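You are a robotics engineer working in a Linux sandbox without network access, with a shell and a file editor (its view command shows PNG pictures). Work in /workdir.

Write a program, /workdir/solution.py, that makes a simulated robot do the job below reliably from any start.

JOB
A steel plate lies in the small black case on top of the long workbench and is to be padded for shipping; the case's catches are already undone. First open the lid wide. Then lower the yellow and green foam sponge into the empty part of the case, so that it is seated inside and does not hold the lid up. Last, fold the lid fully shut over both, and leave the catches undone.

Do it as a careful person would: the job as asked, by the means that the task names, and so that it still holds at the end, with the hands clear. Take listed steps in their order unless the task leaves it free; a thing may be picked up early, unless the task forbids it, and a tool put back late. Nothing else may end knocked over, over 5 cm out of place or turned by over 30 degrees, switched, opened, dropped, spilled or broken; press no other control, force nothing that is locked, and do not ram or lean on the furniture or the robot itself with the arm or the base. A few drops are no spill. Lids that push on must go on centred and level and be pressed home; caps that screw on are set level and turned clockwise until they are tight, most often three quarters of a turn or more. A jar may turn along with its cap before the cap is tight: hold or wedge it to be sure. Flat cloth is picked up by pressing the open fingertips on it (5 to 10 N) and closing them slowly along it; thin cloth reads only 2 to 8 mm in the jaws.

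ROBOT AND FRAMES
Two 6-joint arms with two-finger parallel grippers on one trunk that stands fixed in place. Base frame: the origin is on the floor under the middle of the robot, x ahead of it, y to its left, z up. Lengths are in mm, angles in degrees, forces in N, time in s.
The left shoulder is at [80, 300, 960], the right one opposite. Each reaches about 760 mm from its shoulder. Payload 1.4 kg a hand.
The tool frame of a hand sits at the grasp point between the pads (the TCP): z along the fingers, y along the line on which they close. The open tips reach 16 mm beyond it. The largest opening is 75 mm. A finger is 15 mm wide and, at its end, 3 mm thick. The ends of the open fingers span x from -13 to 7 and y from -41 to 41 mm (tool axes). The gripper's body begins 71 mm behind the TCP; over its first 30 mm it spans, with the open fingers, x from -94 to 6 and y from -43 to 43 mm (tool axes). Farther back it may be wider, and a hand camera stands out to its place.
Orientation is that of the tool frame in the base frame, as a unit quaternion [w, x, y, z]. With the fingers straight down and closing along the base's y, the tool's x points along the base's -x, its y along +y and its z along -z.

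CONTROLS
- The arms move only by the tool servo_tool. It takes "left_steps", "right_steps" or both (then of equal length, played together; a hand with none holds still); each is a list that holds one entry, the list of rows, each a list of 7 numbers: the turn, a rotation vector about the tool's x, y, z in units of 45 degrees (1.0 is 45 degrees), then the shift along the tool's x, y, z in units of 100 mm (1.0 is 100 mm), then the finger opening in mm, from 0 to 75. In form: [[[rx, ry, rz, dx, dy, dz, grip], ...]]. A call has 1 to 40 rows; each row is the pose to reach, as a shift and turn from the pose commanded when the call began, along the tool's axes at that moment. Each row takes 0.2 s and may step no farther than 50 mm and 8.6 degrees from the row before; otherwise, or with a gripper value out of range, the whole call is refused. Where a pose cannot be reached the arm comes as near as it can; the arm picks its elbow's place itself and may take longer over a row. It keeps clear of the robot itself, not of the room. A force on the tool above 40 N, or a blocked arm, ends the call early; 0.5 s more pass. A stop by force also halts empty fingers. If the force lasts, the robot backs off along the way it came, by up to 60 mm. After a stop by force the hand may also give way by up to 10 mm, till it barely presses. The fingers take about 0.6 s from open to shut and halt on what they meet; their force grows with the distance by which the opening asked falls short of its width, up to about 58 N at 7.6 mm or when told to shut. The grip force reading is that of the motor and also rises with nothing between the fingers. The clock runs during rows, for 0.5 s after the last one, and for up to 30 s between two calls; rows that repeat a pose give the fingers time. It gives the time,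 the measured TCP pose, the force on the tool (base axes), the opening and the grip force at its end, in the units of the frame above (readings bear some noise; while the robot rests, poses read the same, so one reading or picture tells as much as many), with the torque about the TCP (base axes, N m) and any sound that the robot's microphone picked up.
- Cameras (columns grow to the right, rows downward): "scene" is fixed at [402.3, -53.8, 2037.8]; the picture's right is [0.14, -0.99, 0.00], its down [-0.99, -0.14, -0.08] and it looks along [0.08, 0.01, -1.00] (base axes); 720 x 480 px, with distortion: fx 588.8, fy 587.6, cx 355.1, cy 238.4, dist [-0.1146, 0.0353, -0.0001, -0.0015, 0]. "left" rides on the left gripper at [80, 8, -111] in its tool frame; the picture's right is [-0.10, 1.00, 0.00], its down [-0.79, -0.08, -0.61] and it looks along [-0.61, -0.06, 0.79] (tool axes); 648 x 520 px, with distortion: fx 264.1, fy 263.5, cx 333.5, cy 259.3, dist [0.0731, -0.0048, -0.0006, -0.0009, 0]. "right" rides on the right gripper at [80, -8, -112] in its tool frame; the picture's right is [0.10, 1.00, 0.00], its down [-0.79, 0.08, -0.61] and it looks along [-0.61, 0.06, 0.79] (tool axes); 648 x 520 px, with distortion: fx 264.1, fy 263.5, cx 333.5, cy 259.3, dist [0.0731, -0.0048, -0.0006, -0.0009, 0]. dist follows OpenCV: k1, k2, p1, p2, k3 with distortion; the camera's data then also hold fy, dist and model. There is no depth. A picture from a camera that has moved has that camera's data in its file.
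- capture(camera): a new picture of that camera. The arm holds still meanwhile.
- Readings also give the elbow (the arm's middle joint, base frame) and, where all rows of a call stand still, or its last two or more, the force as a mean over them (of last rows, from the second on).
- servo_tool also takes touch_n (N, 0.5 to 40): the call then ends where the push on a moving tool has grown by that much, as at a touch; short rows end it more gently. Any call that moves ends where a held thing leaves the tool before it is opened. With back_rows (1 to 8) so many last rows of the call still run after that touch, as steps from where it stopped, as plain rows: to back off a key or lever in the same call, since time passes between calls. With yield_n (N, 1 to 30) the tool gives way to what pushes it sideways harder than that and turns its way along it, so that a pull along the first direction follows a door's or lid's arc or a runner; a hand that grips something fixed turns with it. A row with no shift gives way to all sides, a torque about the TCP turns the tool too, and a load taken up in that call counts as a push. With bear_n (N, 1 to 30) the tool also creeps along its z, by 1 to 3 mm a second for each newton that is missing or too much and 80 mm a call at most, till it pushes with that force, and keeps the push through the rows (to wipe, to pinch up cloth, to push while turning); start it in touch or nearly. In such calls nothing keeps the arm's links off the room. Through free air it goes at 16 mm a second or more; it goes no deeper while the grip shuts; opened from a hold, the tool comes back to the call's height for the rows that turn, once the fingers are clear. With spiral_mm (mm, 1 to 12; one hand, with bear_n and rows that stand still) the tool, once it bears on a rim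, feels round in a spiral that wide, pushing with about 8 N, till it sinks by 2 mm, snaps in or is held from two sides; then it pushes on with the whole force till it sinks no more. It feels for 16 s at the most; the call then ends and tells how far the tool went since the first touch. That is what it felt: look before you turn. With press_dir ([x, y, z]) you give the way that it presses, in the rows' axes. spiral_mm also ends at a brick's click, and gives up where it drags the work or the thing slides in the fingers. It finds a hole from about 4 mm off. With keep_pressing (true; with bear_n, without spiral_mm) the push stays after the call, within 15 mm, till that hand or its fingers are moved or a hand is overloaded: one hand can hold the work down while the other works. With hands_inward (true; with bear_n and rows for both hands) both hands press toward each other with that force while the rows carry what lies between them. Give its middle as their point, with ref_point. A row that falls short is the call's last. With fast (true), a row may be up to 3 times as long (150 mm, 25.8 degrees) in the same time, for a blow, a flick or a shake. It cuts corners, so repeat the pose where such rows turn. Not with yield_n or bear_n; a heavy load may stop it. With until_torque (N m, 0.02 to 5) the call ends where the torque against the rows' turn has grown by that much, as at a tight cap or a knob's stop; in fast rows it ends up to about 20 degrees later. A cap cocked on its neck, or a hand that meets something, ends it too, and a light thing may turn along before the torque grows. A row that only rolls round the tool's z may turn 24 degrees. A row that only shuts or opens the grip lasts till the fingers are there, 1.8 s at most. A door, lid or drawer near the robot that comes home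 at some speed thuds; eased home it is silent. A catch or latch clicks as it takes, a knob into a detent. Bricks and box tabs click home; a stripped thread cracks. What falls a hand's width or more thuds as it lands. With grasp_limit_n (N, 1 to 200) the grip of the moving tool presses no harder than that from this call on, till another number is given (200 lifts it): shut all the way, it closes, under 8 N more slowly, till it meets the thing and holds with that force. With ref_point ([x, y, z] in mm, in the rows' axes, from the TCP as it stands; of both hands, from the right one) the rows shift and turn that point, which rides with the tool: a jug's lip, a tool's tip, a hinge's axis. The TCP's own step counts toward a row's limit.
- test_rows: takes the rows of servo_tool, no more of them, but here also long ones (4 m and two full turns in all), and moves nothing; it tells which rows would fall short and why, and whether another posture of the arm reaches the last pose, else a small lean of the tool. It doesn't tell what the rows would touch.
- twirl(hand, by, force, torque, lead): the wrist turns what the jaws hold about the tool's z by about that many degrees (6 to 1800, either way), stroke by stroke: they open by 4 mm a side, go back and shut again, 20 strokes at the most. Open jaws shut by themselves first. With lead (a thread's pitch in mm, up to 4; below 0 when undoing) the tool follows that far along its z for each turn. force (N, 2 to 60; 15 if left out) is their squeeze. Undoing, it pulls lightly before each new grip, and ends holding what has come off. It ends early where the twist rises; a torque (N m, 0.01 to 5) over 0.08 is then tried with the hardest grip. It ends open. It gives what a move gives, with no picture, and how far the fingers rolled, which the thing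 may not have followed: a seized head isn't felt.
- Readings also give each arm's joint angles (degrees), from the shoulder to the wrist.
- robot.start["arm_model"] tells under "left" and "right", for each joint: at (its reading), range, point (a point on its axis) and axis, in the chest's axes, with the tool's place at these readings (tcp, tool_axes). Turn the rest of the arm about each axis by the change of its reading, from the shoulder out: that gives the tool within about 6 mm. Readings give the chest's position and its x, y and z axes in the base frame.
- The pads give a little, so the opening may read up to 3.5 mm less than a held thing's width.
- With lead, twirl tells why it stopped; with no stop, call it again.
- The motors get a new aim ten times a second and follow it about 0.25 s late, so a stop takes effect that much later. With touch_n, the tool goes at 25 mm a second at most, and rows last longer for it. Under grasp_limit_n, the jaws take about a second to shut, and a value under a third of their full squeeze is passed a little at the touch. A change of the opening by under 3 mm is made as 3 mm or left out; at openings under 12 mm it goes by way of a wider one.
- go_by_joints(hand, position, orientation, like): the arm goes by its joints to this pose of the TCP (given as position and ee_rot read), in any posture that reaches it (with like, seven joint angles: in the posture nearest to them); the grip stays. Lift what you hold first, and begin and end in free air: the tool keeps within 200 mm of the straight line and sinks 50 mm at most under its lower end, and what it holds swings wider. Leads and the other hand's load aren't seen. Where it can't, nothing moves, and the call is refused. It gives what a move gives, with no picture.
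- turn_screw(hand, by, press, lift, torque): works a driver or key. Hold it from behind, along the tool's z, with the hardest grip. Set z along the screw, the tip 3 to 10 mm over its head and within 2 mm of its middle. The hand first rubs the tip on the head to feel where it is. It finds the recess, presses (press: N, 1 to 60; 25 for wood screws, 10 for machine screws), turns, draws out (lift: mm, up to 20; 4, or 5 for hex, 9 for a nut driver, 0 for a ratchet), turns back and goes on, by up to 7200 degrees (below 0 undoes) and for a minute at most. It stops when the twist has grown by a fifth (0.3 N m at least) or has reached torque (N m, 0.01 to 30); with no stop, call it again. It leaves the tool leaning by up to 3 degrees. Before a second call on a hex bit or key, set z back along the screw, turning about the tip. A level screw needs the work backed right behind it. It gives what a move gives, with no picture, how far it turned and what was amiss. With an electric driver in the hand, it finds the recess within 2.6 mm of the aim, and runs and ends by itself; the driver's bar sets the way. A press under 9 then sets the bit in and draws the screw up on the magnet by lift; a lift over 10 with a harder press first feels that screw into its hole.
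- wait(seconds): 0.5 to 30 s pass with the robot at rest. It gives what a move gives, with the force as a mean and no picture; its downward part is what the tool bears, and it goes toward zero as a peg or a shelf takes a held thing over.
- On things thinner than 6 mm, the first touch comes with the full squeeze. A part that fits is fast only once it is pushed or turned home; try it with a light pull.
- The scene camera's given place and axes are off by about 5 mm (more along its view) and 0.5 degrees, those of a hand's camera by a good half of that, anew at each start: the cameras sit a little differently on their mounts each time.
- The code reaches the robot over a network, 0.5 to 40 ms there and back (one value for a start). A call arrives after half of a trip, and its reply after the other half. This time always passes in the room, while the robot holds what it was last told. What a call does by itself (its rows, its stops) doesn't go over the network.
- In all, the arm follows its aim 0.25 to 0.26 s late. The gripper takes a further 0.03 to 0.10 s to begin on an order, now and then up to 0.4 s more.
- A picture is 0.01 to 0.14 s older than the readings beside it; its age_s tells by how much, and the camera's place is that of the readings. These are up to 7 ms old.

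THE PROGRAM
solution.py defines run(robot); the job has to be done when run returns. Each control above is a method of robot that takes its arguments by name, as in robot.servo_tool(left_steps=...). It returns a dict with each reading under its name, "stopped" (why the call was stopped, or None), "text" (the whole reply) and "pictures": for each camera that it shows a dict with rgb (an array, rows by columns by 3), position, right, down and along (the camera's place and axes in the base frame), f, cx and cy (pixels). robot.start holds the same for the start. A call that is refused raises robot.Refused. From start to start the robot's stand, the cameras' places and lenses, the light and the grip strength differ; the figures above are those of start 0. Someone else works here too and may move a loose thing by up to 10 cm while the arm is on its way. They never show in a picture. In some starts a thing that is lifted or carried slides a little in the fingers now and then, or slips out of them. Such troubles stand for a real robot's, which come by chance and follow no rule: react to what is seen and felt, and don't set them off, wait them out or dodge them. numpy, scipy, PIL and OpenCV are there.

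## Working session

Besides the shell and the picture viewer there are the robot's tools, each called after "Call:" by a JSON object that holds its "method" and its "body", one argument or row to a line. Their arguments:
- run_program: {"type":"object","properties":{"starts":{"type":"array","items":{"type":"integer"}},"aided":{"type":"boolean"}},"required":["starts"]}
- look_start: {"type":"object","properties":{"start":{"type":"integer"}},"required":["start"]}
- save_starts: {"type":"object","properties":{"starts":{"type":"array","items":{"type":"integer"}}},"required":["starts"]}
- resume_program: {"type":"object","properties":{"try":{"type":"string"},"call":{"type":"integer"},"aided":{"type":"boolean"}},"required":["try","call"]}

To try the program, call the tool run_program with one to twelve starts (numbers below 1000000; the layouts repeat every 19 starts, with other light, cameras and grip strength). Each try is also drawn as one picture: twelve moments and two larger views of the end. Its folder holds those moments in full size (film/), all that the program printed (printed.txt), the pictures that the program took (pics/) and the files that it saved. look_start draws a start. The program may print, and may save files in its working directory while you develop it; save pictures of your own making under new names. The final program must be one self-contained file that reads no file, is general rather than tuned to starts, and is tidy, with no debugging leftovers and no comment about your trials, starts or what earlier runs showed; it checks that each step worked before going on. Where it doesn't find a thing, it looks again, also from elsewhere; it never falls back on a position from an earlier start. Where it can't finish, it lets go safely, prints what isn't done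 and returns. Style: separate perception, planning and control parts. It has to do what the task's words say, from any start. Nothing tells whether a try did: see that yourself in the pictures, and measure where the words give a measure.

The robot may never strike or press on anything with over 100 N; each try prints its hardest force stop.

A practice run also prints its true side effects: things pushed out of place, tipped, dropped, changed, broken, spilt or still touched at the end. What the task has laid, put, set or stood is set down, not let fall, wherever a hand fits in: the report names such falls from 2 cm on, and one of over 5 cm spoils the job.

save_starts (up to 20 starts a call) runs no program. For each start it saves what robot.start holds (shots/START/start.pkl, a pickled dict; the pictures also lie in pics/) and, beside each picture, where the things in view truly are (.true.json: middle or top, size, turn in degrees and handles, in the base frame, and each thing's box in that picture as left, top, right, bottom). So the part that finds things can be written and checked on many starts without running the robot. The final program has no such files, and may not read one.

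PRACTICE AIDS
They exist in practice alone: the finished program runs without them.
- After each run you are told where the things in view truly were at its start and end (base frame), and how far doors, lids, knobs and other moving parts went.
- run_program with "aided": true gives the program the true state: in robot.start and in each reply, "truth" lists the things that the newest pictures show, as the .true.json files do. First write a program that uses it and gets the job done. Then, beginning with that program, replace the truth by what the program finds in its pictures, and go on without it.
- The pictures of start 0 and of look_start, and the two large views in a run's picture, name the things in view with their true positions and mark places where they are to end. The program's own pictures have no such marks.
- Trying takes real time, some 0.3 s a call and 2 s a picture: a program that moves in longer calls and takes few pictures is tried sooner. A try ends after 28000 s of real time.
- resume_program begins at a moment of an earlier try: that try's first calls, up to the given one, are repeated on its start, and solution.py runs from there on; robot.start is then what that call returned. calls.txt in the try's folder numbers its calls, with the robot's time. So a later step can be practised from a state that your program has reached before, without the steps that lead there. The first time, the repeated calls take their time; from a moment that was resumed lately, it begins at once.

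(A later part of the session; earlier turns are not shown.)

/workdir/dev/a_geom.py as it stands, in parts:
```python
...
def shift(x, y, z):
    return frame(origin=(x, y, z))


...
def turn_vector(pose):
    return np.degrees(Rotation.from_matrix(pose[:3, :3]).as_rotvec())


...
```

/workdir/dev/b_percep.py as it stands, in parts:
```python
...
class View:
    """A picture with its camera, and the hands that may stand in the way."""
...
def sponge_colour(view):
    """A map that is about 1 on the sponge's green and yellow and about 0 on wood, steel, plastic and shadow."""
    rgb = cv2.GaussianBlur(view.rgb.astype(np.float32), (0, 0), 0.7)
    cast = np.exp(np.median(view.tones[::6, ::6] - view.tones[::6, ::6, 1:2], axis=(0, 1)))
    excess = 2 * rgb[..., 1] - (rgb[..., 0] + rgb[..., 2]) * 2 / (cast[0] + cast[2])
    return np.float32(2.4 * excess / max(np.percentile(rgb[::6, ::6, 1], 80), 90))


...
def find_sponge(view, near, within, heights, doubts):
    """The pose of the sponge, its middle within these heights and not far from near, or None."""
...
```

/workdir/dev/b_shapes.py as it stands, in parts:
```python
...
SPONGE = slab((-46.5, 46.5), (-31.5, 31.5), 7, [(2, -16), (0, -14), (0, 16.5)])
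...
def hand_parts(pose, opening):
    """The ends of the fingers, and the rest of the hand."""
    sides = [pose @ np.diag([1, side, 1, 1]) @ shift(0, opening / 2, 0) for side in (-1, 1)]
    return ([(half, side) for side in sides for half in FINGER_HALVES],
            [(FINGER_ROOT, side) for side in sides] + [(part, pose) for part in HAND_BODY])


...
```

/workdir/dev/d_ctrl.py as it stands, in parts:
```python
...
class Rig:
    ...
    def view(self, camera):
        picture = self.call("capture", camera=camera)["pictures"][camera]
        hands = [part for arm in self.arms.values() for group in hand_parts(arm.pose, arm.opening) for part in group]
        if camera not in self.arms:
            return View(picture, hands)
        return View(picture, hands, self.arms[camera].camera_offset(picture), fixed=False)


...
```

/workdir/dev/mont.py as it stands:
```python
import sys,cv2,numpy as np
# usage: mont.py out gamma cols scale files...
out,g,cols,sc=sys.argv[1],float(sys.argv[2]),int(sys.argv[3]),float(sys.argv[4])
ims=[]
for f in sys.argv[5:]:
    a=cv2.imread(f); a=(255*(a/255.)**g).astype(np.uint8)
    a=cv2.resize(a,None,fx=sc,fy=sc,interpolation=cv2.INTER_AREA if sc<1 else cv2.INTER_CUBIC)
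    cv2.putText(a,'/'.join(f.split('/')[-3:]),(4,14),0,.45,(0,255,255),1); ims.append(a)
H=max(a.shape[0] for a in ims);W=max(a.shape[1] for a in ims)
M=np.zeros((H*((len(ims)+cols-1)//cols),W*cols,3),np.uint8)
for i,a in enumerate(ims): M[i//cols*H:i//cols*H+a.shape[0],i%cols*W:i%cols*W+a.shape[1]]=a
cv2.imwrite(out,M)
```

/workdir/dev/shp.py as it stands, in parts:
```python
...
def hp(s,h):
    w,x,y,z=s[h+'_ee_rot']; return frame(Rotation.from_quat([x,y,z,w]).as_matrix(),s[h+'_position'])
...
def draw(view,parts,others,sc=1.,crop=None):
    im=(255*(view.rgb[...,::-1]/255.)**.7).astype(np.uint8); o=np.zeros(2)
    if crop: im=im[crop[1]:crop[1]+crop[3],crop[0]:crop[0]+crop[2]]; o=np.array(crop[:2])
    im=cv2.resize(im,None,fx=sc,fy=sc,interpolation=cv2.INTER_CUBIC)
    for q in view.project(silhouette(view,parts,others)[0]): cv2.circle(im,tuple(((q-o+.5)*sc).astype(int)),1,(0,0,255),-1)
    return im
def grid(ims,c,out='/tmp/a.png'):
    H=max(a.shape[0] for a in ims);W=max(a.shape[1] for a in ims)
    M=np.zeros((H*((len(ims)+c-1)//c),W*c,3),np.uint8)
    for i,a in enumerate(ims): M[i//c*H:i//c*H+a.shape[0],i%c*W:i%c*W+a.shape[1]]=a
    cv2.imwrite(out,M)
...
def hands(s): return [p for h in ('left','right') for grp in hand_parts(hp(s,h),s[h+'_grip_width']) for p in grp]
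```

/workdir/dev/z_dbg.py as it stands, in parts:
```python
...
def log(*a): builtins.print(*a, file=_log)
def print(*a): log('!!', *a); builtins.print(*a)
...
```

Call:
{"method": "run_program", "body": {
  "starts": [3,4,5,6,7,8],
  "aided": true
}}

```text
start 3: the program ran to its end; ended at 162 s after 86 calls; force stops 0; side effects: none; picture: runs/017_start3/film.png
truly, at the start (base frame, mm): small socket case lid middle [580.0, -70.0, 969.0], turned to -0.0 degrees (shut 0.0, open 105.0); sponge middle [470.0, 140.0, 936.0]; oily rag middle [518.0, 280.0, 924.0], its own corners [[613.0, 382.0, 923.0], [417.0, 376.0, 925.0], [422.0, 179.0, 924.0], [619.0, 182.0, 923.0]], 100% lying open; small socket case right catch middle [428.0, 4.0, 953.0], turned to 80.0 degrees (shut 0.0, open 80.0); bench mat middle [492.0, -601.0, 920.0], its own corners [[624.0, -347.0, 923.0], [376.0, -347.0, 903.0], [377.0, -847.0, 892.0], [617.0, -848.0, 923.0]], 96% lying open; small socket case middle [571.0, -53.0, 939.0], turned -152.0 degrees; small socket case left catch middle [603.0, 97.0, 953.0], turned to 80.0 degrees (shut 0.0, open 80.0); steel plate middle [641.0, -38.0, 931.0], turned -62.0 degrees; nailer case left catch middle [546.0, -181.0, 540.0], turned to -0.0 degrees (shut 0.0, open 80.0); nailer case right catch middle [546.0, -459.0, 540.0], turned to -0.0 degrees (shut 0.0, open 80.0)
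truly, at the end (base frame, mm): small socket case lid middle [580.0, -70.0, 969.0], turned to -0.0 degrees (shut 0.0, open 105.0); sponge middle [521.0, -68.0, 941.0]; small socket case top [580.0, -70.0, 925.0], turned -152.0 degrees; oily rag middle [518.0, 280.0, 924.0], its own corners [[613.0, 382.0, 923.0], [417.0, 376.0, 925.0], [422.0, 179.0, 924.0], [619.0, 182.0, 923.0]], 100% lying open; bench mat middle [492.0, -601.0, 920.0], its own corners [[624.0, -347.0, 923.0], [376.0, -347.0, 903.0], [377.0, -847.0, 892.0], [617.0, -848.0, 923.0]], 96% lying open; small socket case right catch middle [428.0, 4.0, 953.0], turned to 80.0 degrees (shut 0.0, open 80.0); palm sander switch middle [570.0, 714.0, 1022.0], turned to -0.0 degrees (shut 0.0, open 50.0); small socket case left catch middle [603.0, 97.0, 953.0], turned to 80.0 degrees (shut 0.0, open 80.0)
truly, parts that move: small socket case lid turns from 0 (shut) to 105 (open) degrees: -0 at the start, -0 to 105 on the way, -0 at the end; small socket case right catch turns from 0 (shut) to 80 (open) degrees: 80 at the start, 80 to 80 on the way, 80 at the end; small socket case left catch turns from 0 (shut) to 80 (open) degrees: 80 at the start, 80 to 80 on the way, 80 at the end; nailer case left catch turns from 0 (shut) to 80 (open) degrees: -0 at the start, -0 to -0 on the way, -0 at the end; nailer case right catch turns from 0 (shut) to 80 (open) degrees: -0 at the start, -0 to -0 on the way, -0 at the end; palm sander switch turns from 0 (shut) to 50 (open) degrees: -0 at the start, -0 to -0 on the way, -0 at the end

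start 4: the program ran to its end; ended at 165 s after 87 calls; force stops 0; side effects: none; picture: runs/017_start4/film.png
truly, at the start (base frame, mm): small socket case lid middle [580.0, -120.0, 969.0], turned to -0.0 degrees (shut 0.0, open 105.0); sponge middle [470.0, 90.0, 936.0]; oily rag middle [518.0, 230.0, 924.0], its own corners [[613.0, 332.0, 923.0], [417.0, 326.0, 925.0], [422.0, 129.0, 924.0], [619.0, 132.0, 923.0]], 100% lying open; small socket case right catch middle [428.0, -46.0, 953.0], turned to 80.0 degrees (shut 0.0, open 80.0); small socket case middle [571.0, -103.0, 939.0], turned -152.0 degrees; small socket case left catch middle [603.0, 47.0, 953.0], turned to 80.0 degrees (shut 0.0, open 80.0); bench mat middle [492.0, -651.0, 920.0], its own corners [[624.0, -397.0, 923.0], [376.0, -397.0, 903.0], [377.0, -897.0, 892.0], [617.0, -898.0, 923.0]], 96% lying open; steel plate middle [641.0, -88.0, 931.0], turned -62.0 degrees; nailer case left catch middle [546.0, -231.0, 540.0], turned to -0.0 degrees (shut 0.0, open 80.0)
truly, at the end (base frame, mm): small socket case lid middle [580.0, -120.0, 969.0], turned to -0.0 degrees (shut 0.0, open 105.0); sponge middle [512.0, -121.0, 941.0]; small socket case top [580.0, -120.0, 925.0], turned -152.0 degrees; oily rag middle [518.0, 230.0, 924.0], its own corners [[613.0, 332.0, 923.0], [417.0, 326.0, 925.0], [422.0, 129.0, 924.0], [619.0, 132.0, 923.0]], 100% lying open; bench mat middle [492.0, -651.0, 920.0], its own corners [[624.0, -397.0, 923.0], [376.0, -397.0, 903.0], [377.0, -897.0, 892.0], [617.0, -898.0, 923.0]], 96% lying open; small socket case right catch middle [428.0, -46.0, 953.0], turned to 80.0 degrees (shut 0.0, open 80.0); small socket case middle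 [571.0, -103.0, 939.0], turned -152.0 degrees
truly, parts that move: small socket case lid turns from 0 (shut) to 105 (open) degrees: -0 at the start, -0 to 105 on the way, -0 at the end; small socket case right catch turns from 0 (shut) to 80 (open) degrees: 80 at the start, 80 to 80 on the way, 80 at the end; small socket case left catch turns from 0 (shut) to 80 (open) degrees: 80 at the start, 80 to 80 on the way, 80 at the end; nailer case left catch turns from 0 (shut) to 80 (open) degrees: -0 at the start, -0 to -0 on the way, -0 at the end; palm sander switch turns from 0 (shut) to 50 (open) degrees: -0 at the start, -0 to -0 on the way, -0 at the end; sander pad turns from 0 (shut) to 360 (open) degrees: 0 at the start, 0 to 0 on the way, 0 at the end

start 5: the program ran to its end; ended at 152 s after 85 calls; force stops 0; side effects: none; picture: runs/017_start5/film.png
truly, at the start (base frame, mm): small socket case lid middle [530.0, -20.0, 969.0], turned to -0.0 degrees (shut 0.0, open 105.0); sponge middle [420.0, 190.0, 936.0]; oily rag middle [468.0, 330.0, 924.0], its own corners [[563.0, 432.0, 923.0], [367.0, 426.0, 925.0], [372.0, 229.0, 924.0], [569.0, 232.0, 923.0]], 100% lying open; bench mat middle [442.0, -551.0, 920.0], its own corners [[574.0, -297.0, 923.0], [326.0, -297.0, 903.0], [327.0, -797.0, 892.0], [567.0, -798.0, 923.0]], 96% lying open; small socket case right catch middle [378.0, 54.0, 953.0], turned to 80.0 degrees (shut 0.0, open 80.0); small socket case left catch middle [553.0, 147.0, 953.0], turned to 80.0 degrees (shut 0.0, open 80.0); small socket case middle [521.0, -3.0, 939.0], turned -152.0 degrees; steel plate middle [591.0, 12.0, 931.0], turned -62.0 degrees; paper cut list middle [710.0, 360.0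, 920.0], its own corners [[787.0, 519.0, 920.0], [575.0, 474.0, 920.0], [633.0, 201.0, 920.0], [845.0, 246.0, 920.0]], 100% lying open
truly, at the end (base frame, mm): small socket case lid middle [530.0, -20.0, 969.0], turned to -0.0 degrees (shut 0.0, open 105.0); sponge middle [458.0, -21.0, 941.0]; small socket case top [530.0, -20.0, 925.0], turned -152.0 degrees; oily rag middle [468.0, 330.0, 924.0], its own corners [[563.0, 432.0, 923.0], [367.0, 426.0, 925.0], [372.0, 229.0, 924.0], [569.0, 232.0, 923.0]], 100% lying open; bench mat middle [442.0, -551.0, 920.0], its own corners [[574.0, -297.0, 923.0], [326.0, -297.0, 903.0], [327.0, -797.0, 892.0], [567.0, -798.0, 923.0]], 96% lying open; small socket case right catch middle [378.0, 54.0, 953.0], turned to 80.0 degrees (shut 0.0, open 80.0); small socket case left catch middle [553.0, 147.0, 953.0], turned to 80.0 degrees (shut 0.0, open 80.0)
truly, parts that move: small socket case lid turns from 0 (shut) to 105 (open) degrees: -0 at the start, -0 to 105 on the way, -0 at the end; small socket case right catch turns from 0 (shut) to 80 (open) degrees: 80 at the start, 80 to 80 on the way, 80 at the end; small socket case left catch turns from 0 (shut) to 80 (open) degrees: 80 at the start, 80 to 80 on the way, 80 at the end; palm sander switch turns from 0 (shut) to 50 (open) degrees: -0 at the start, -0 to -0 on the way, -0 at the end
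the left hand can't reach its goal
the right hand can't reach its goal

start 6: the program ran to its end; ended at 147 s after 124 calls; force stops 0; side effects: sponge tipped; picture: runs/017_start6/film.png
truly, at the start (base frame, mm): small socket case lid middle [580.0, -70.0, 969.0], turned to -0.0 degrees (shut 0.0, open 105.0); sponge middle [470.0, 140.0, 936.0]; oily rag middle [518.0, 280.0, 924.0], its own corners [[613.0, 382.0, 923.0], [417.0, 376.0, 925.0], [422.0, 179.0, 924.0], [619.0, 182.0, 923.0]], 100% lying open; small socket case right catch middle [428.0, 4.0, 953.0], turned to 80.0 degrees (shut 0.0, open 80.0); bench mat middle [492.0, -601.0, 920.0], its own corners [[624.0, -347.0, 923.0], [376.0, -347.0, 903.0], [377.0, -847.0, 892.0], [617.0, -848.0, 923.0]], 96% lying open; small socket case middle [571.0, -53.0, 939.0], turned -152.0 degrees; small socket case left catch middle [603.0, 97.0, 953.0], turned to 80.0 degrees (shut 0.0, open 80.0); nailer case left catch middle [546.0, -181.0, 540.0], turned to -0.0 degrees (shut 0.0, open 80.0); nailer case right catch middle [546.0, -459.0, 540.0], turned to -0.0 degrees (shut 0.0, open 80.0)
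truly, at the end (base frame, mm): small socket case lid middle [650.0, -202.0, 1061.0], turned to 105.0 degrees (shut 0.0, open 105.0); sponge middle [483.0, 155.0, 953.0]; small socket case top [580.0, -70.0, 925.0], turned -152.0 degrees; oily rag middle [517.0, 280.0, 923.0], its own corners [[613.0, 382.0, 923.0], [416.0, 376.0, 925.0], [420.0, 179.0, 924.0], [619.0, 182.0, 923.0]], 100% lying open; bench mat middle [492.0, -601.0, 920.0], its own corners [[624.0, -347.0, 923.0], [376.0, -347.0, 903.0], [377.0, -847.0, 892.0], [617.0, -848.0, 923.0]], 96% lying open; small socket case right catch middle [428.0, 4.0, 953.0], turned to 80.0 degrees (shut 0.0, open 80.0); small socket case left catch middle [603.0, 97.0, 953.0], turned to 80.0 degrees (shut 0.0, open 80.0)
truly, parts that move: small socket case lid turns from 0 (shut) to 105 (open) degrees: -0 at the start, -0 to 105 on the way, 105 at the end; small socket case right catch turns from 0 (shut) to 80 (open) degrees: 80 at the start, 80 to 80 on the way, 80 at the end; small socket case left catch turns from 0 (shut) to 80 (open) degrees: 80 at the start, 80 to 80 on the way, 80 at the end; nailer case left catch turns from 0 (shut) to 80 (open) degrees: -0 at the start, -0 to -0 on the way, -0 at the end; nailer case right catch turns from 0 (shut) to 80 (open) degrees: -0 at the start, -0 to -0 on the way, -0 at the end; palm sander switch turns from 0 (shut) to 50 (open) degrees: -0 at the start, -0 to -0 on the way, -0 at the end
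Starting the step over: the sponge has moved under the hand.
Starting the step over: the left hand can't reach its goal.
the left hand can't reach its goal
the left hand can't reach its goal
Starting the step over: the left hand can't reach its goal.
the left hand can't reach its goal
the left hand can't reach its goal
Starting the step over: the left hand can't reach its goal.
the left hand can't reach its goal
the left hand can't reach its goal
Starting the step over: the left hand can't reach its goal.
the left hand can't reach its goal
the left hand can't reach its goal
Starting the step over: the left hand can't reach its goal.
the left hand can't reach its goal
the left hand can't reach its goal
Starting the step over: the left hand can't reach its goal.
the left hand can't reach its goal
the left hand can't reach its goal
Starting the step over: the left hand can't reach its goal.
the left hand can't reach its goal
the left hand can't reach its goal
Starting the step over: the left hand can't reach its goal.
the left hand can't reach its goal
the left hand can't reach its goal
Starting the step over: the left hand can't reach its goal.
the left hand can't reach its goal
the left hand can't reach its goal
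Starting the step over: the left hand can't reach its goal.
the left hand can't reach its goal
the left hand can't reach its goal
Starting the step over: the left hand can't reach its goal.
the left hand can't reach its goal
the left hand can't reach its goal
Starting the step over: the left hand can't reach its goal.
the left hand can't reach its goal
the left hand can't reach its goal
Not done: seating the sponge, shutting the lid.

start 7: the program ran to its end; ended at 162 s after 83 calls; force stops 0; side effects: none; picture: runs/017_start7/film.png
truly, at the start (base frame, mm): small socket case lid middle [580.0, -120.0, 969.0], turned to -0.0 degrees (shut 0.0, open 105.0); sponge middle [470.0, 90.0, 936.0]; oily rag middle [518.0, 230.0, 924.0], its own corners [[613.0, 332.0, 923.0], [417.0, 326.0, 925.0], [422.0, 129.0, 924.0], [619.0, 132.0, 923.0]], 100% lying open; small socket case right catch middle [428.0, -46.0, 953.0], turned to 80.0 degrees (shut 0.0, open 80.0); small socket case middle [571.0, -103.0, 939.0], turned -152.0 degrees; bench mat middle [492.0, -651.0, 920.0], its own corners [[624.0, -397.0, 923.0], [376.0, -397.0, 903.0], [377.0, -897.0, 892.0], [617.0, -898.0, 923.0]], 96% lying open; small socket case left catch middle [603.0, 47.0, 953.0], turned to 80.0 degrees (shut 0.0, open 80.0); nailer case left catch middle [546.0, -231.0, 540.0], turned to -0.0 degrees (shut 0.0, open 80.0)
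truly, at the end (base frame, mm): small socket case lid middle [580.0, -120.0, 969.0], turned to -0.0 degrees (shut 0.0, open 105.0); sponge middle [514.0, -120.0, 941.0]; small socket case top [580.0, -120.0, 925.0], turned -152.0 degrees; oily rag middle [518.0, 230.0, 924.0], its own corners [[613.0, 332.0, 923.0], [417.0, 326.0, 925.0], [422.0, 129.0, 924.0], [619.0, 132.0, 923.0]], 100% lying open; bench mat middle [492.0, -651.0, 920.0], its own corners [[624.0, -397.0, 923.0], [376.0, -397.0, 903.0], [377.0, -897.0, 892.0], [617.0, -898.0, 923.0]], 96% lying open; small socket case right catch middle [428.0, -46.0, 953.0], turned to 80.0 degrees (shut 0.0, open 80.0); palm sander switch middle [570.0, 664.0, 1022.0], turned to -0.0 degrees (shut 0.0, open 50.0); small socket case middle [571.0, -103.0, 939.0], turned -152.0 degrees; palm sander middle [540.0, 746.0, 998.0], turned 20.0 degrees; sander pad middle [551.0, 721.0, 930.0], turned to 0.0 degrees (shut 0.0, open 360.0)
truly, parts that move: small socket case lid turns from 0 (shut) to 105 (open) degrees: -0 at the start, -0 to 105 on the way, -0 at the end; small socket case right catch turns from 0 (shut) to 80 (open) degrees: 80 at the start, 80 to 80 on the way, 80 at the end; small socket case left catch turns from 0 (shut) to 80 (open) degrees: 80 at the start, 80 to 80 on the way, 80 at the end; nailer case left catch turns from 0 (shut) to 80 (open) degrees: -0 at the start, -0 to -0 on the way, -0 at the end; palm sander switch turns from 0 (shut) to 50 (open) degrees: -0 at the start, -0 to -0 on the way, -0 at the end; sander pad turns from 0 (shut) to 360 (open) degrees: 0 at the start, 0 to 0 on the way, 0 at the end

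start 8: the program ran to its end; ended at 154 s after 81 calls; force stops 0; side effects: none; picture: runs/017_start8/film.png
truly, at the start (base frame, mm): small socket case lid middle [530.0, -20.0, 969.0], turned to -0.0 degrees (shut 0.0, open 105.0); sponge middle [420.0, 190.0, 936.0]; oily rag middle [468.0, 330.0, 924.0], its own corners [[563.0, 432.0, 923.0], [367.0, 426.0, 925.0], [372.0, 229.0, 924.0], [569.0, 232.0, 923.0]], 100% lying open; bench mat middle [442.0, -551.0, 920.0], its own corners [[574.0, -297.0, 923.0], [326.0, -297.0, 903.0], [327.0, -797.0, 892.0], [567.0, -798.0, 923.0]], 96% lying open; small socket case right catch middle [378.0, 54.0, 953.0], turned to 80.0 degrees (shut 0.0, open 80.0); small socket case left catch middle [553.0, 147.0, 953.0], turned to 80.0 degrees (shut 0.0, open 80.0); small socket case middle [521.0, -3.0, 939.0], turned -152.0 degrees; paper cut list middle [710.0, 360.0, 920.0], its own corners [[787.0, 519.0, 920.0], [575.0, 474.0, 920.0], [633.0, 201.0, 920.0], [845.0, 246.0, 920.0]], 100% lying open
truly, at the end (base frame, mm): small socket case lid middle [530.0, -20.0, 969.0], turned to -0.0 degrees (shut 0.0, open 105.0); sponge middle [459.0, -26.0, 941.0]; small socket case top [530.0, -20.0, 925.0], turned -152.0 degrees; oily rag middle [468.0, 330.0, 924.0], its own corners [[563.0, 432.0, 923.0], [367.0, 426.0, 925.0], [372.0, 229.0, 924.0], [569.0, 232.0, 923.0]], 100% lying open; bench mat middle [442.0, -551.0, 920.0], its own corners [[574.0, -297.0, 923.0], [326.0, -297.0, 903.0], [327.0, -797.0, 892.0], [567.0, -798.0, 923.0]], 96% lying open; small socket case right catch middle [378.0, 54.0, 953.0], turned to 80.0 degrees (shut 0.0, open 80.0); small socket case left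 catch middle [553.0, 147.0, 953.0], turned to 80.0 degrees (shut 0.0, open 80.0)
truly, parts that move: small socket case lid turns from 0 (shut) to 105 (open) degrees: -0 at the start, -0 to 105 on the way, -0 at the end; small socket case right catch turns from 0 (shut) to 80 (open) degrees: 80 at the start, 80 to 80 on the way, 80 at the end; small socket case left catch turns from 0 (shut) to 80 (open) degrees: 80 at the start, 80 to 80 on the way, 80 at the end; palm sander switch turns from 0 (shut) to 50 (open) degrees: -0 at the start, -0 to -0 on the way, -0 at the end
the left hand can't reach its goal
the right hand can't reach its goal
```

```bash
cd /workdir; for n in 3 4 5 7 8; do echo == $n; grep '!!' runs/017_start$n/log.txt | cut -c1-220; done; echo; sed -n '/plan_transfer/,$p' runs/017_start6/log.txt | head -34 | cut -c1-220; head -8 runs/017_start5/log.txt | cut -c1-200
```

```text
== 3
== 4
== 5
!! #1 left hand out of reach, approached as far as the arm can row 1 (row 1: joint 4 at its end (1 is at the shoulder); short by 9.0 mm and 0.0 degrees)
!! the left hand can't reach its goal
!! #2 right hand out of reach, approached as far as the arm can row 1 (row 1: joint 4 at its end (1 is at the shoulder); short by 8.0 mm and 0.0 degrees)
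!! the right hand can't reach its goal
== 7
== 8
!! #1 left hand out of reach, approached as far as the arm can row 1 (row 1: joint 4 at its end (1 is at the shoulder); short by 8.0 mm and 0.0 degrees)
!! the left hand can't reach its goal
!! #2 right hand out of reach, approached as far as the arm can row 1 (row 1: joint 4 at its end (1 is at the shoulder); short by 7.0 mm and 0.0 degrees)
!! the right hand can't reach its goal

    plan_transfer grip [-20.    0.   11.5] tilt 44 bed [-68. 143. -17.] -92
#36 t73.8 l [ 381  152 1019] e[-4  2 -3] 1.1 g75.0/0.1 el110 lid=105 sp=[470,140,936],y0,p0,r0 case=[571,-53,939],-152
    fit_sponge [487.9 139.6 912.5] d[-0.8 -0.3  3.5] rot [-0.5 -1.   3.9] m 0.73
    fit_sponge [491.3 138.1 912.2] d[2.1 3.2 3.7] rot [  1.1   0.9 166.6] m 0.43
    fit_sponge [491.  139.2 910.7] d[-2.2 -2.3  5.2] rot [ 0.1 -1.7  5.5] m 0.73
#38 t78.2 l [453 136 960] e[-4  0 -2] 0.6 g75.0/0.1 el108 lid=105 sp=[470,140,936],y0,p0,r0 case=[571,-53,939],-152
    fit_sponge [490.  141.3 918.6] d[2.1 1.7 6.1] rot [-1.3 -1.   3.8] m 0.51
#40 t79.6 l [465 140 953] e[-4  1  0] 0.9 g75.0/0.2 el108 lid=105 sp=[470,141,937],y-1,p-1,r21 case=[571,-53,939],-152
    fit_sponge [491.7 142.3 920.5] d[1.7 1.  1.8] rot [-2.3 -0.8  5. ] m 0.46
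#42 t81.2 l [477 141 942] e[ 1  1 10] 1.5 g75.0/0.0 el109 lid=105 sp=[475,143,940],y80,p12,r3 case=[571,-53,939],-152
#43 t82.3 l [476 142 936] e[ 5  2 12] 2.2 g75.0/0.0 el111 lid=105 sp=[475,146,943],y80,p3,r2 case=[571,-53,939],-152
#44 t83.2 l [475 145 931] e[ 7  5 11] 2.7 g75.0/0.1 el112 lid=105 sp=[476,151,947],y83,p-11,r-1 case=[571,-53,939],-152
#45 t84.3 l [471 138 929] e[6 2 8] 1.6 g75.0/0.0 el112 lid=105 sp=[483,156,953],y11,p1,r51 case=[571,-53,939],-152
    fit_sponge [493.  138.8 921. ] d[ 1.3 -3.5  0.6] rot [-2.4 -0.8  5.5] m 0.03
!! Starting the step over: the sponge has moved under the hand.
#47 t87.3 l [ 419  134 1009] e[ 0  0 -6] 0.9 g75.0/0.2 el105 lid=105 sp=[483,155,953],y11,p1,r52 case=[571,-53,939],-152
#48 t90.5 l [ 269  399 1014] e[-1 -1 -1] 0.5 g75.0/0.2 el107 lid=105 sp=[483,155,953],y11,p1,r52 case=[571,-53,939],-152
#49 t92.6 r [ 416 -362 1129] e[ 3  0 -1] 0.7 g58.0/0.1 el130 lid=105 sp=[483,155,953],y11,p1,r52 case=[571,-53,939],-152
#50 t95.9 r [ 273 -401 1019] e[ 3 -1  4] 1.2 g75.0/0.1 el106 lid=105 sp=[483,155,953],y11,p1,r52
    follow_case [ 627.6 -159.3  958.4] 27.7 ang 105 m 0.93
    fit_sponge [479.7 169.1 940.4] d[ 0.6 -1.1 -0. ] rot [ -0.    0.  166.6] m 0.36
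    fit_sponge [478.6 173.3 940.5] d[0.  3.6 0. ] rot [ 0.   0.  -0.9] m 0.32
    fit_sponge [480.1 169.8 940.4] d[1.1 0.1 0. ] rot [ 0.  0. 32.] m 0.36
    empty_span [-145.    9.]
#52 t97.0 l [ 269  399 1014] e[-1 -1 -1] 0.5 g75.0/0.1 el107 lid=105 sp=[483,155,953],y11,p1,r52
#53 t97.8 r [ 273 -401 1018] e[ 3 -1  3] 1.0 g75.0/0.1 el106 lid=105 sp=[483,155,953],y11,p1,r52
!! #54 left hand out of reach, approached as far as the arm can row 6 (row 6: joint 4 at its end (1 is at the shoulder); short by 25.0 mm and 3.0 degrees)
#54 t99.5 l [ 320  329 1099] e[0 0 0] 0.0 g75.0/0.1 el78 lid=105 sp=[483,155,953],y11,p1,r52
!! Starting the step over: the left hand can't reach its goal.
!! #55 left hand out of reach, approached as far as the arm can row 1 (row 1: joint 4 at its end (1 is at the shoulder); short by 9.0 mm and 0.0 degrees)
#55 t100.2 l [ 320  329 1099] e[0 0 0] 0.0 g75.0/0.2 el78 lid=105 sp=[483,155,953],y11,p1,r52
!! the left hand can't reach its goal
#56 t100.9 r [ 273 -401 1018] e[ 3 -1  3] 0.9 g75.0/0.1 el106 lid=105 sp=[483,155,953],y11,p1,r52
    follow_case [ 627.6 -159.4  958.4] 27.6 ang 105 m 0.95
    fit_mount [-1.1 -1.3  1.6] 0.90
    fit_mount [-2.1 -0.   4.1] 0.96
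!! #1 left hand out of reach, approached as far as the arm can row 1 (row 1: joint 4 at its end (1 is at the shoulder); short by 9.0 mm and 0.0 degrees)
#1 t1.0 l [ 305  301 1033] e[0 0 0] 0.0 g75.0/0.1 el87 lid=-0 sp=[420,190,936],y0,p0,r0 case=[521,-3,939],-152
!! the left hand can't reach its goal
!! #2 right hand out of reach, approached as far as the arm can row 1 (row 1: joint 4 at its end (1 is at the shoulder); short by 8.0 mm and 0.0 degrees)
#2 t1.7 r [ 236 -463 1035] e[0 0 0] 0.0 g75.0/0.1 el91 lid=-0 sp=[420,190,936],y0,p0,r0 case=[521,-3,939],-152
!! the right hand can't reach its goal
```

```bash
cd /workdir; ls runs/017_start6/pics/*.png | sed -n '14,24p' | tr '\n' ' '; python3 dev/mont.py /tmp/b.png 0.8 3 0.7 $(ls runs/017_start6/pics/*.png | sed -n '15,20p')
```

```text
runs/017_start6/pics/044_scene.png runs/017_start6/pics/046_left.png runs/017_start6/pics/049_left.png runs/017_start6/pics/051_left.png runs/017_start6/pics/057_left.png runs/017_start6/pics/064_scene.png runs/017_start6/pics/070_scene.png runs/017_start6/pics/076_scene.png runs/017_start6/pics/082_scene.png runs/017_start6/pics/088_scene.png runs/017_start6/pics/094_scene.png 
```

View /tmp/b.png

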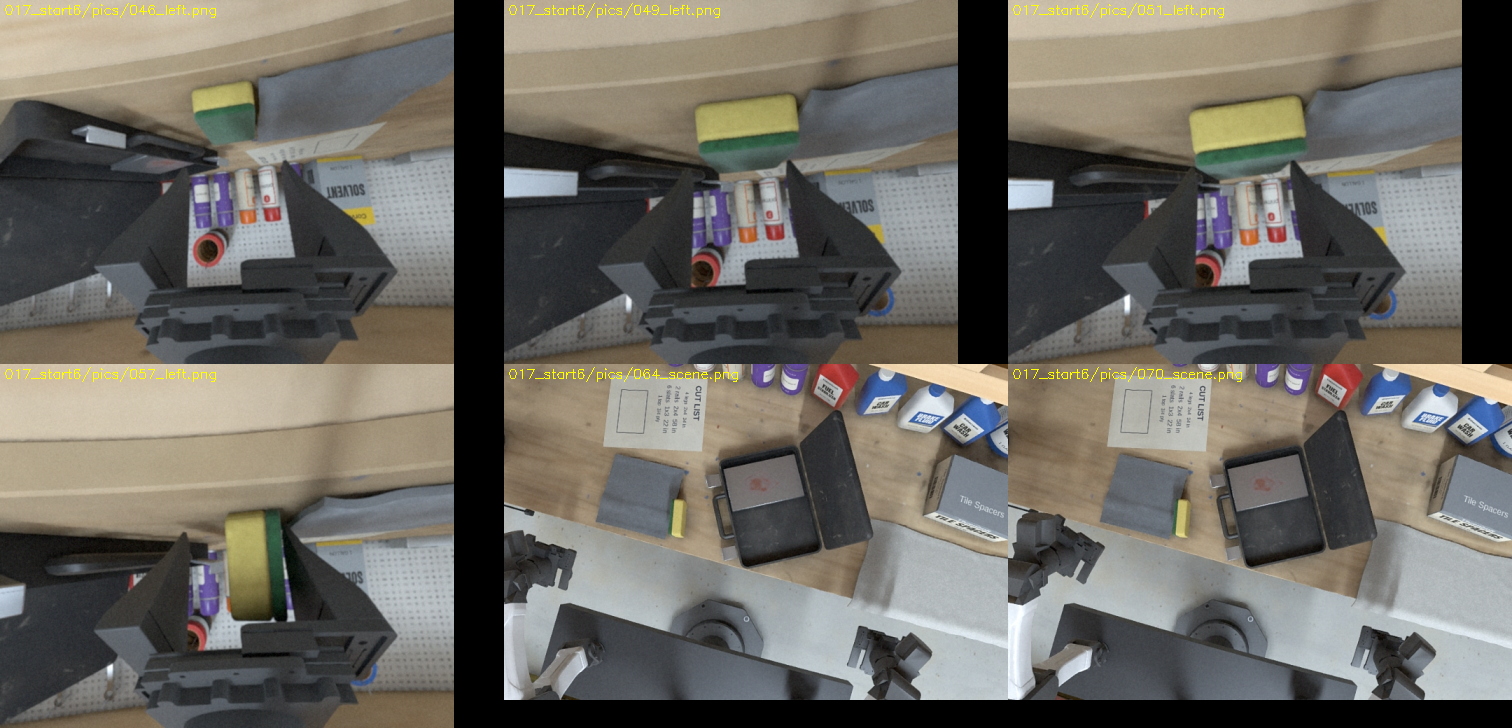

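```bash
cd /workdir; head -12 runs/017_start6/log.txt | cut -c1-160; cat > dev/u9.py <<'E'
exec(open('/workdir/dev/shp.py').read())
import sys
ims=[]
for f in sys.argv[1:]:
    s=pickle.load(open(f,'rb')); cam='left'
    S=pickle.load(open(f.rsplit('/',1)[0]+'/state.pkl','rb')); mount=[x for x in S.values() if x][-1]['left'][2]
    v=View(s['pictures'][cam],hands(s),hp(s,cam)[:3,:3]@mount)
    T=s['truth']; T=T['things'] if isinstance(T,dict) else T
    c=np.array([t for t in T if t['name']=='sponge'][0]['centre'],float)
    P=find_sponge(v,c,200,(c[2]-50,c[2]+50),(15,15,15,4,4,10)); print(mount, None if P is None else (P[:3,3],turn_vector(P)), s['left_position'])
    crop=(230,80,240,200)
    a=draw(v,[(SPONGE,P if P is not None else shift(*c))]+hand_parts(hp(s,cam),75)[0],[],2.2,crop)
    b=cv2.resize(cv2.applyColorMap(np.uint8(np.clip(sponge_colour(v)/2,0,1)*255),cv2.COLORMAP_JET)[80:280,230:470],None,fx=2.2,fy=2.2)
    ims.append(np.vstack([a,b]))
grid(ims,3)
E
python3 dev/u9.py runs/017_start6/snap0{37,39,41}_left.pkl
```

```text
    fit_mount [ 1.6 -0.1  6.4] 0.91
    fit_mount [-0.7 -0.9  3.1] 0.67
#1 t3.5 l [ 303  300 1013] e[ 0  0 -2] 0.1 g75.0/0.1 el93 lid=-0 sp=[470,140,936],y0,p0,r0 case=[571,-53,939],-152
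#2 t5.0 l [ 270  402 1014] e[ 0  2 -1] 0.8 g75.0/0.2 el106 lid=-0 sp=[470,140,936],y0,p0,r0 case=[571,-53,939],-152
#3 t8.3 r [ 305 -297 1013] e[-1  1 -2] 0.4 g75.0/0.1 el93 lid=-0 sp=[470,140,936],y0,p0,r0 case=[571,-53,939],-152
#4 t9.9 r [ 272 -401 1017] e[ 2 -1  2] 0.7 g75.0/0.0 el105 lid=-0 sp=[470,140,936],y0,p0,r0
    fit_mount [-1.  -1.   3.5] 0.96
    find_case [ 625.7 -158.6  958.4] 27.6 ang 0 m 0.91
#8 t16.6 r [ 353 -104 1023] e[0 0 4] 0.3 g58.0/0.1 el161 lid=-0 sp=[470,140,936],y0,p0,r0 case=[571,-53,939],-152
    track_case [ 3.3 -0.6 -0.2] [ 0.1  0.6 -0.4] ang 0.4 m 0.93 tcp [-218.7  176.8   65. ]
#10 t20.5 l [ 492   98 1039] e[-2  4  0] 0.9 g50.0/0.1 el71 lid=-0 sp=[470,140,936],y0,p0,r0 case=[571,-53,939],-152
    track_case [ 4.1 -9.5 -9.1] [-1.3  5.6  2.2] ang 0.0 m 0.98 tcp [  0.8 299.8  89.2]
[ 1.58 -0.06  6.41] (array([492.47, 138.91, 909.72]), array([ 0.12, -2.06,  5.66])) [381.2, 152.5, 1019.4]
[ 1.58 -0.06  6.41] (array([507.37, 148.12, 897.94]), array([-1.46,  1.05, 93.36])) [452.9, 136.3, 960.3]
[ 1.58 -0.06  6.41] (array([503.44, 148.15, 903.61]), array([-2.08,  3.06, 94.75])) [464.8, 140.5, 953.4]
```

View /tmp/a.png

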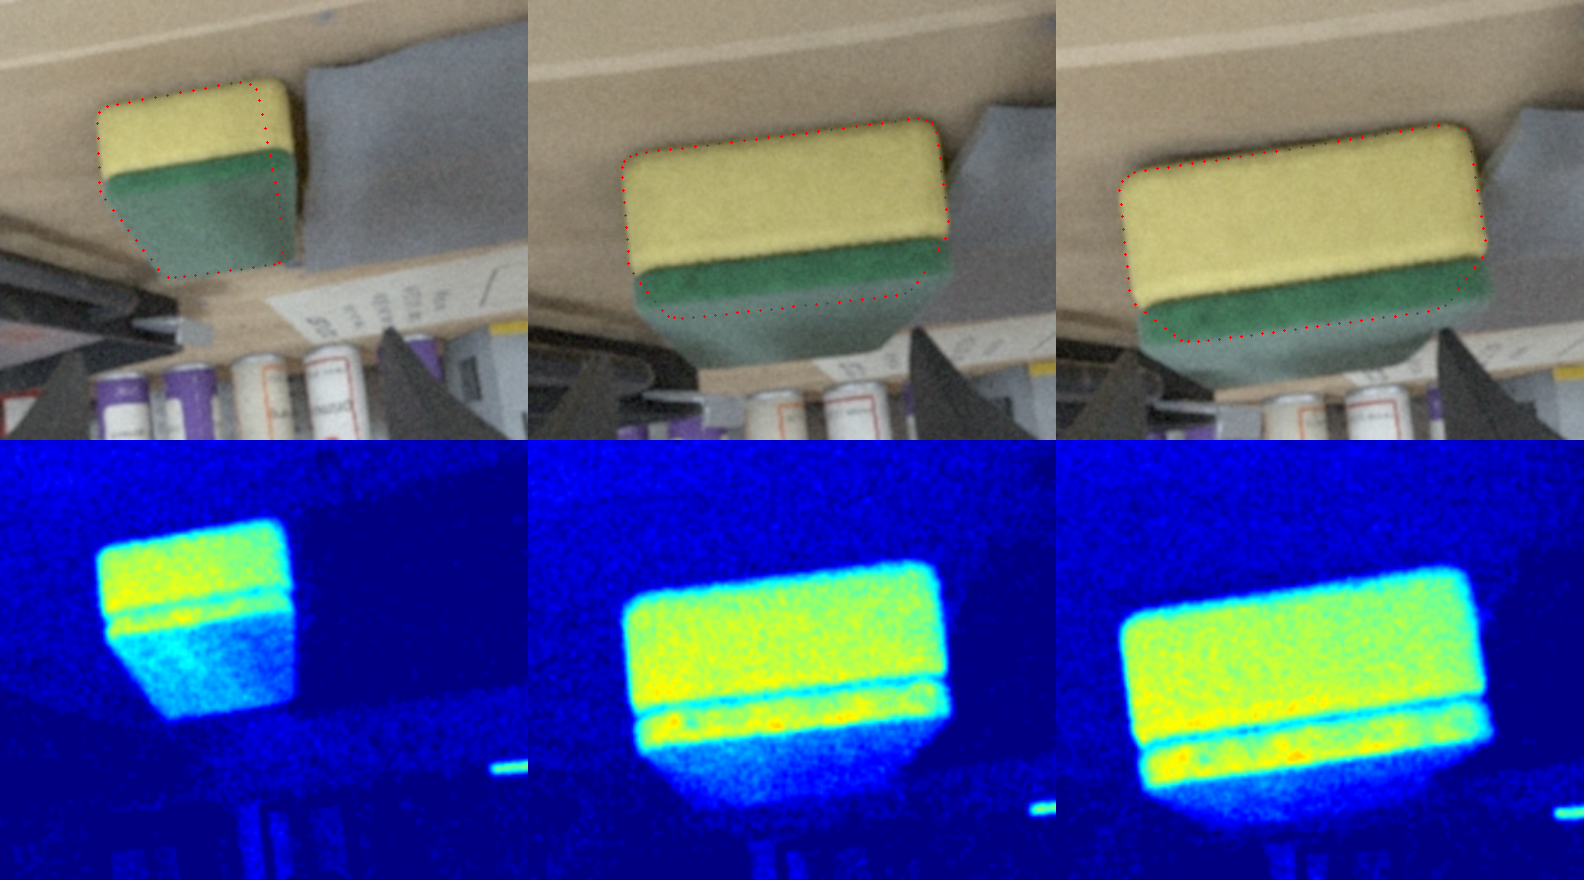

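```bash
cd /workdir; cat > dev/u10.py <<'E'
exec(open('/workdir/dev/shp.py').read())
import sys
def col2(view,off=25):
    t=np.log(cv2.GaussianBlur(view.rgb.astype(np.float32),(0,0),.8)+off)
    g=2*t[...,1]-t[...,0]-t[...,2]
    return np.float32((g-np.median(g[::4,::4]))/.5)
ims=[]
for f in sys.argv[1:]:
    s=pickle.load(open(f,'rb')); cam=f.split('_')[-1][:-4]
    v=View(s['pictures'][cam],hands(s))
    c=col2(v); sl=np.s_[60:300,170:530] if cam=='left' else np.s_[100:420,120:600]
    ims.append(np.vstack([cv2.resize(a[sl],(270,180),interpolation=cv2.INTER_AREA) for a in (v.rgb[...,::-1],cv2.applyColorMap(np.uint8(np.clip(c/2,0,1)*255),cv2.COLORMAP_JET))]))
grid(ims,6)
E
L=""; for n in 3 4 5 6 7 8; do L="$L $(ls runs/017_start$n/snap*left.pkl | sed -n 4p)"; done; for n in 3 4 5 6 7 8; do L="$L $(ls runs/017_start$n/snap*left.pkl | sed -n 6p)"; done;  for n in 3 4 5 6 7 8; do L="$L $(ls runs/017_start$n/snap*scene.pkl | sed -n 3p)"; done; python3 dev/u10.py $L
```

```text
(no output)
```

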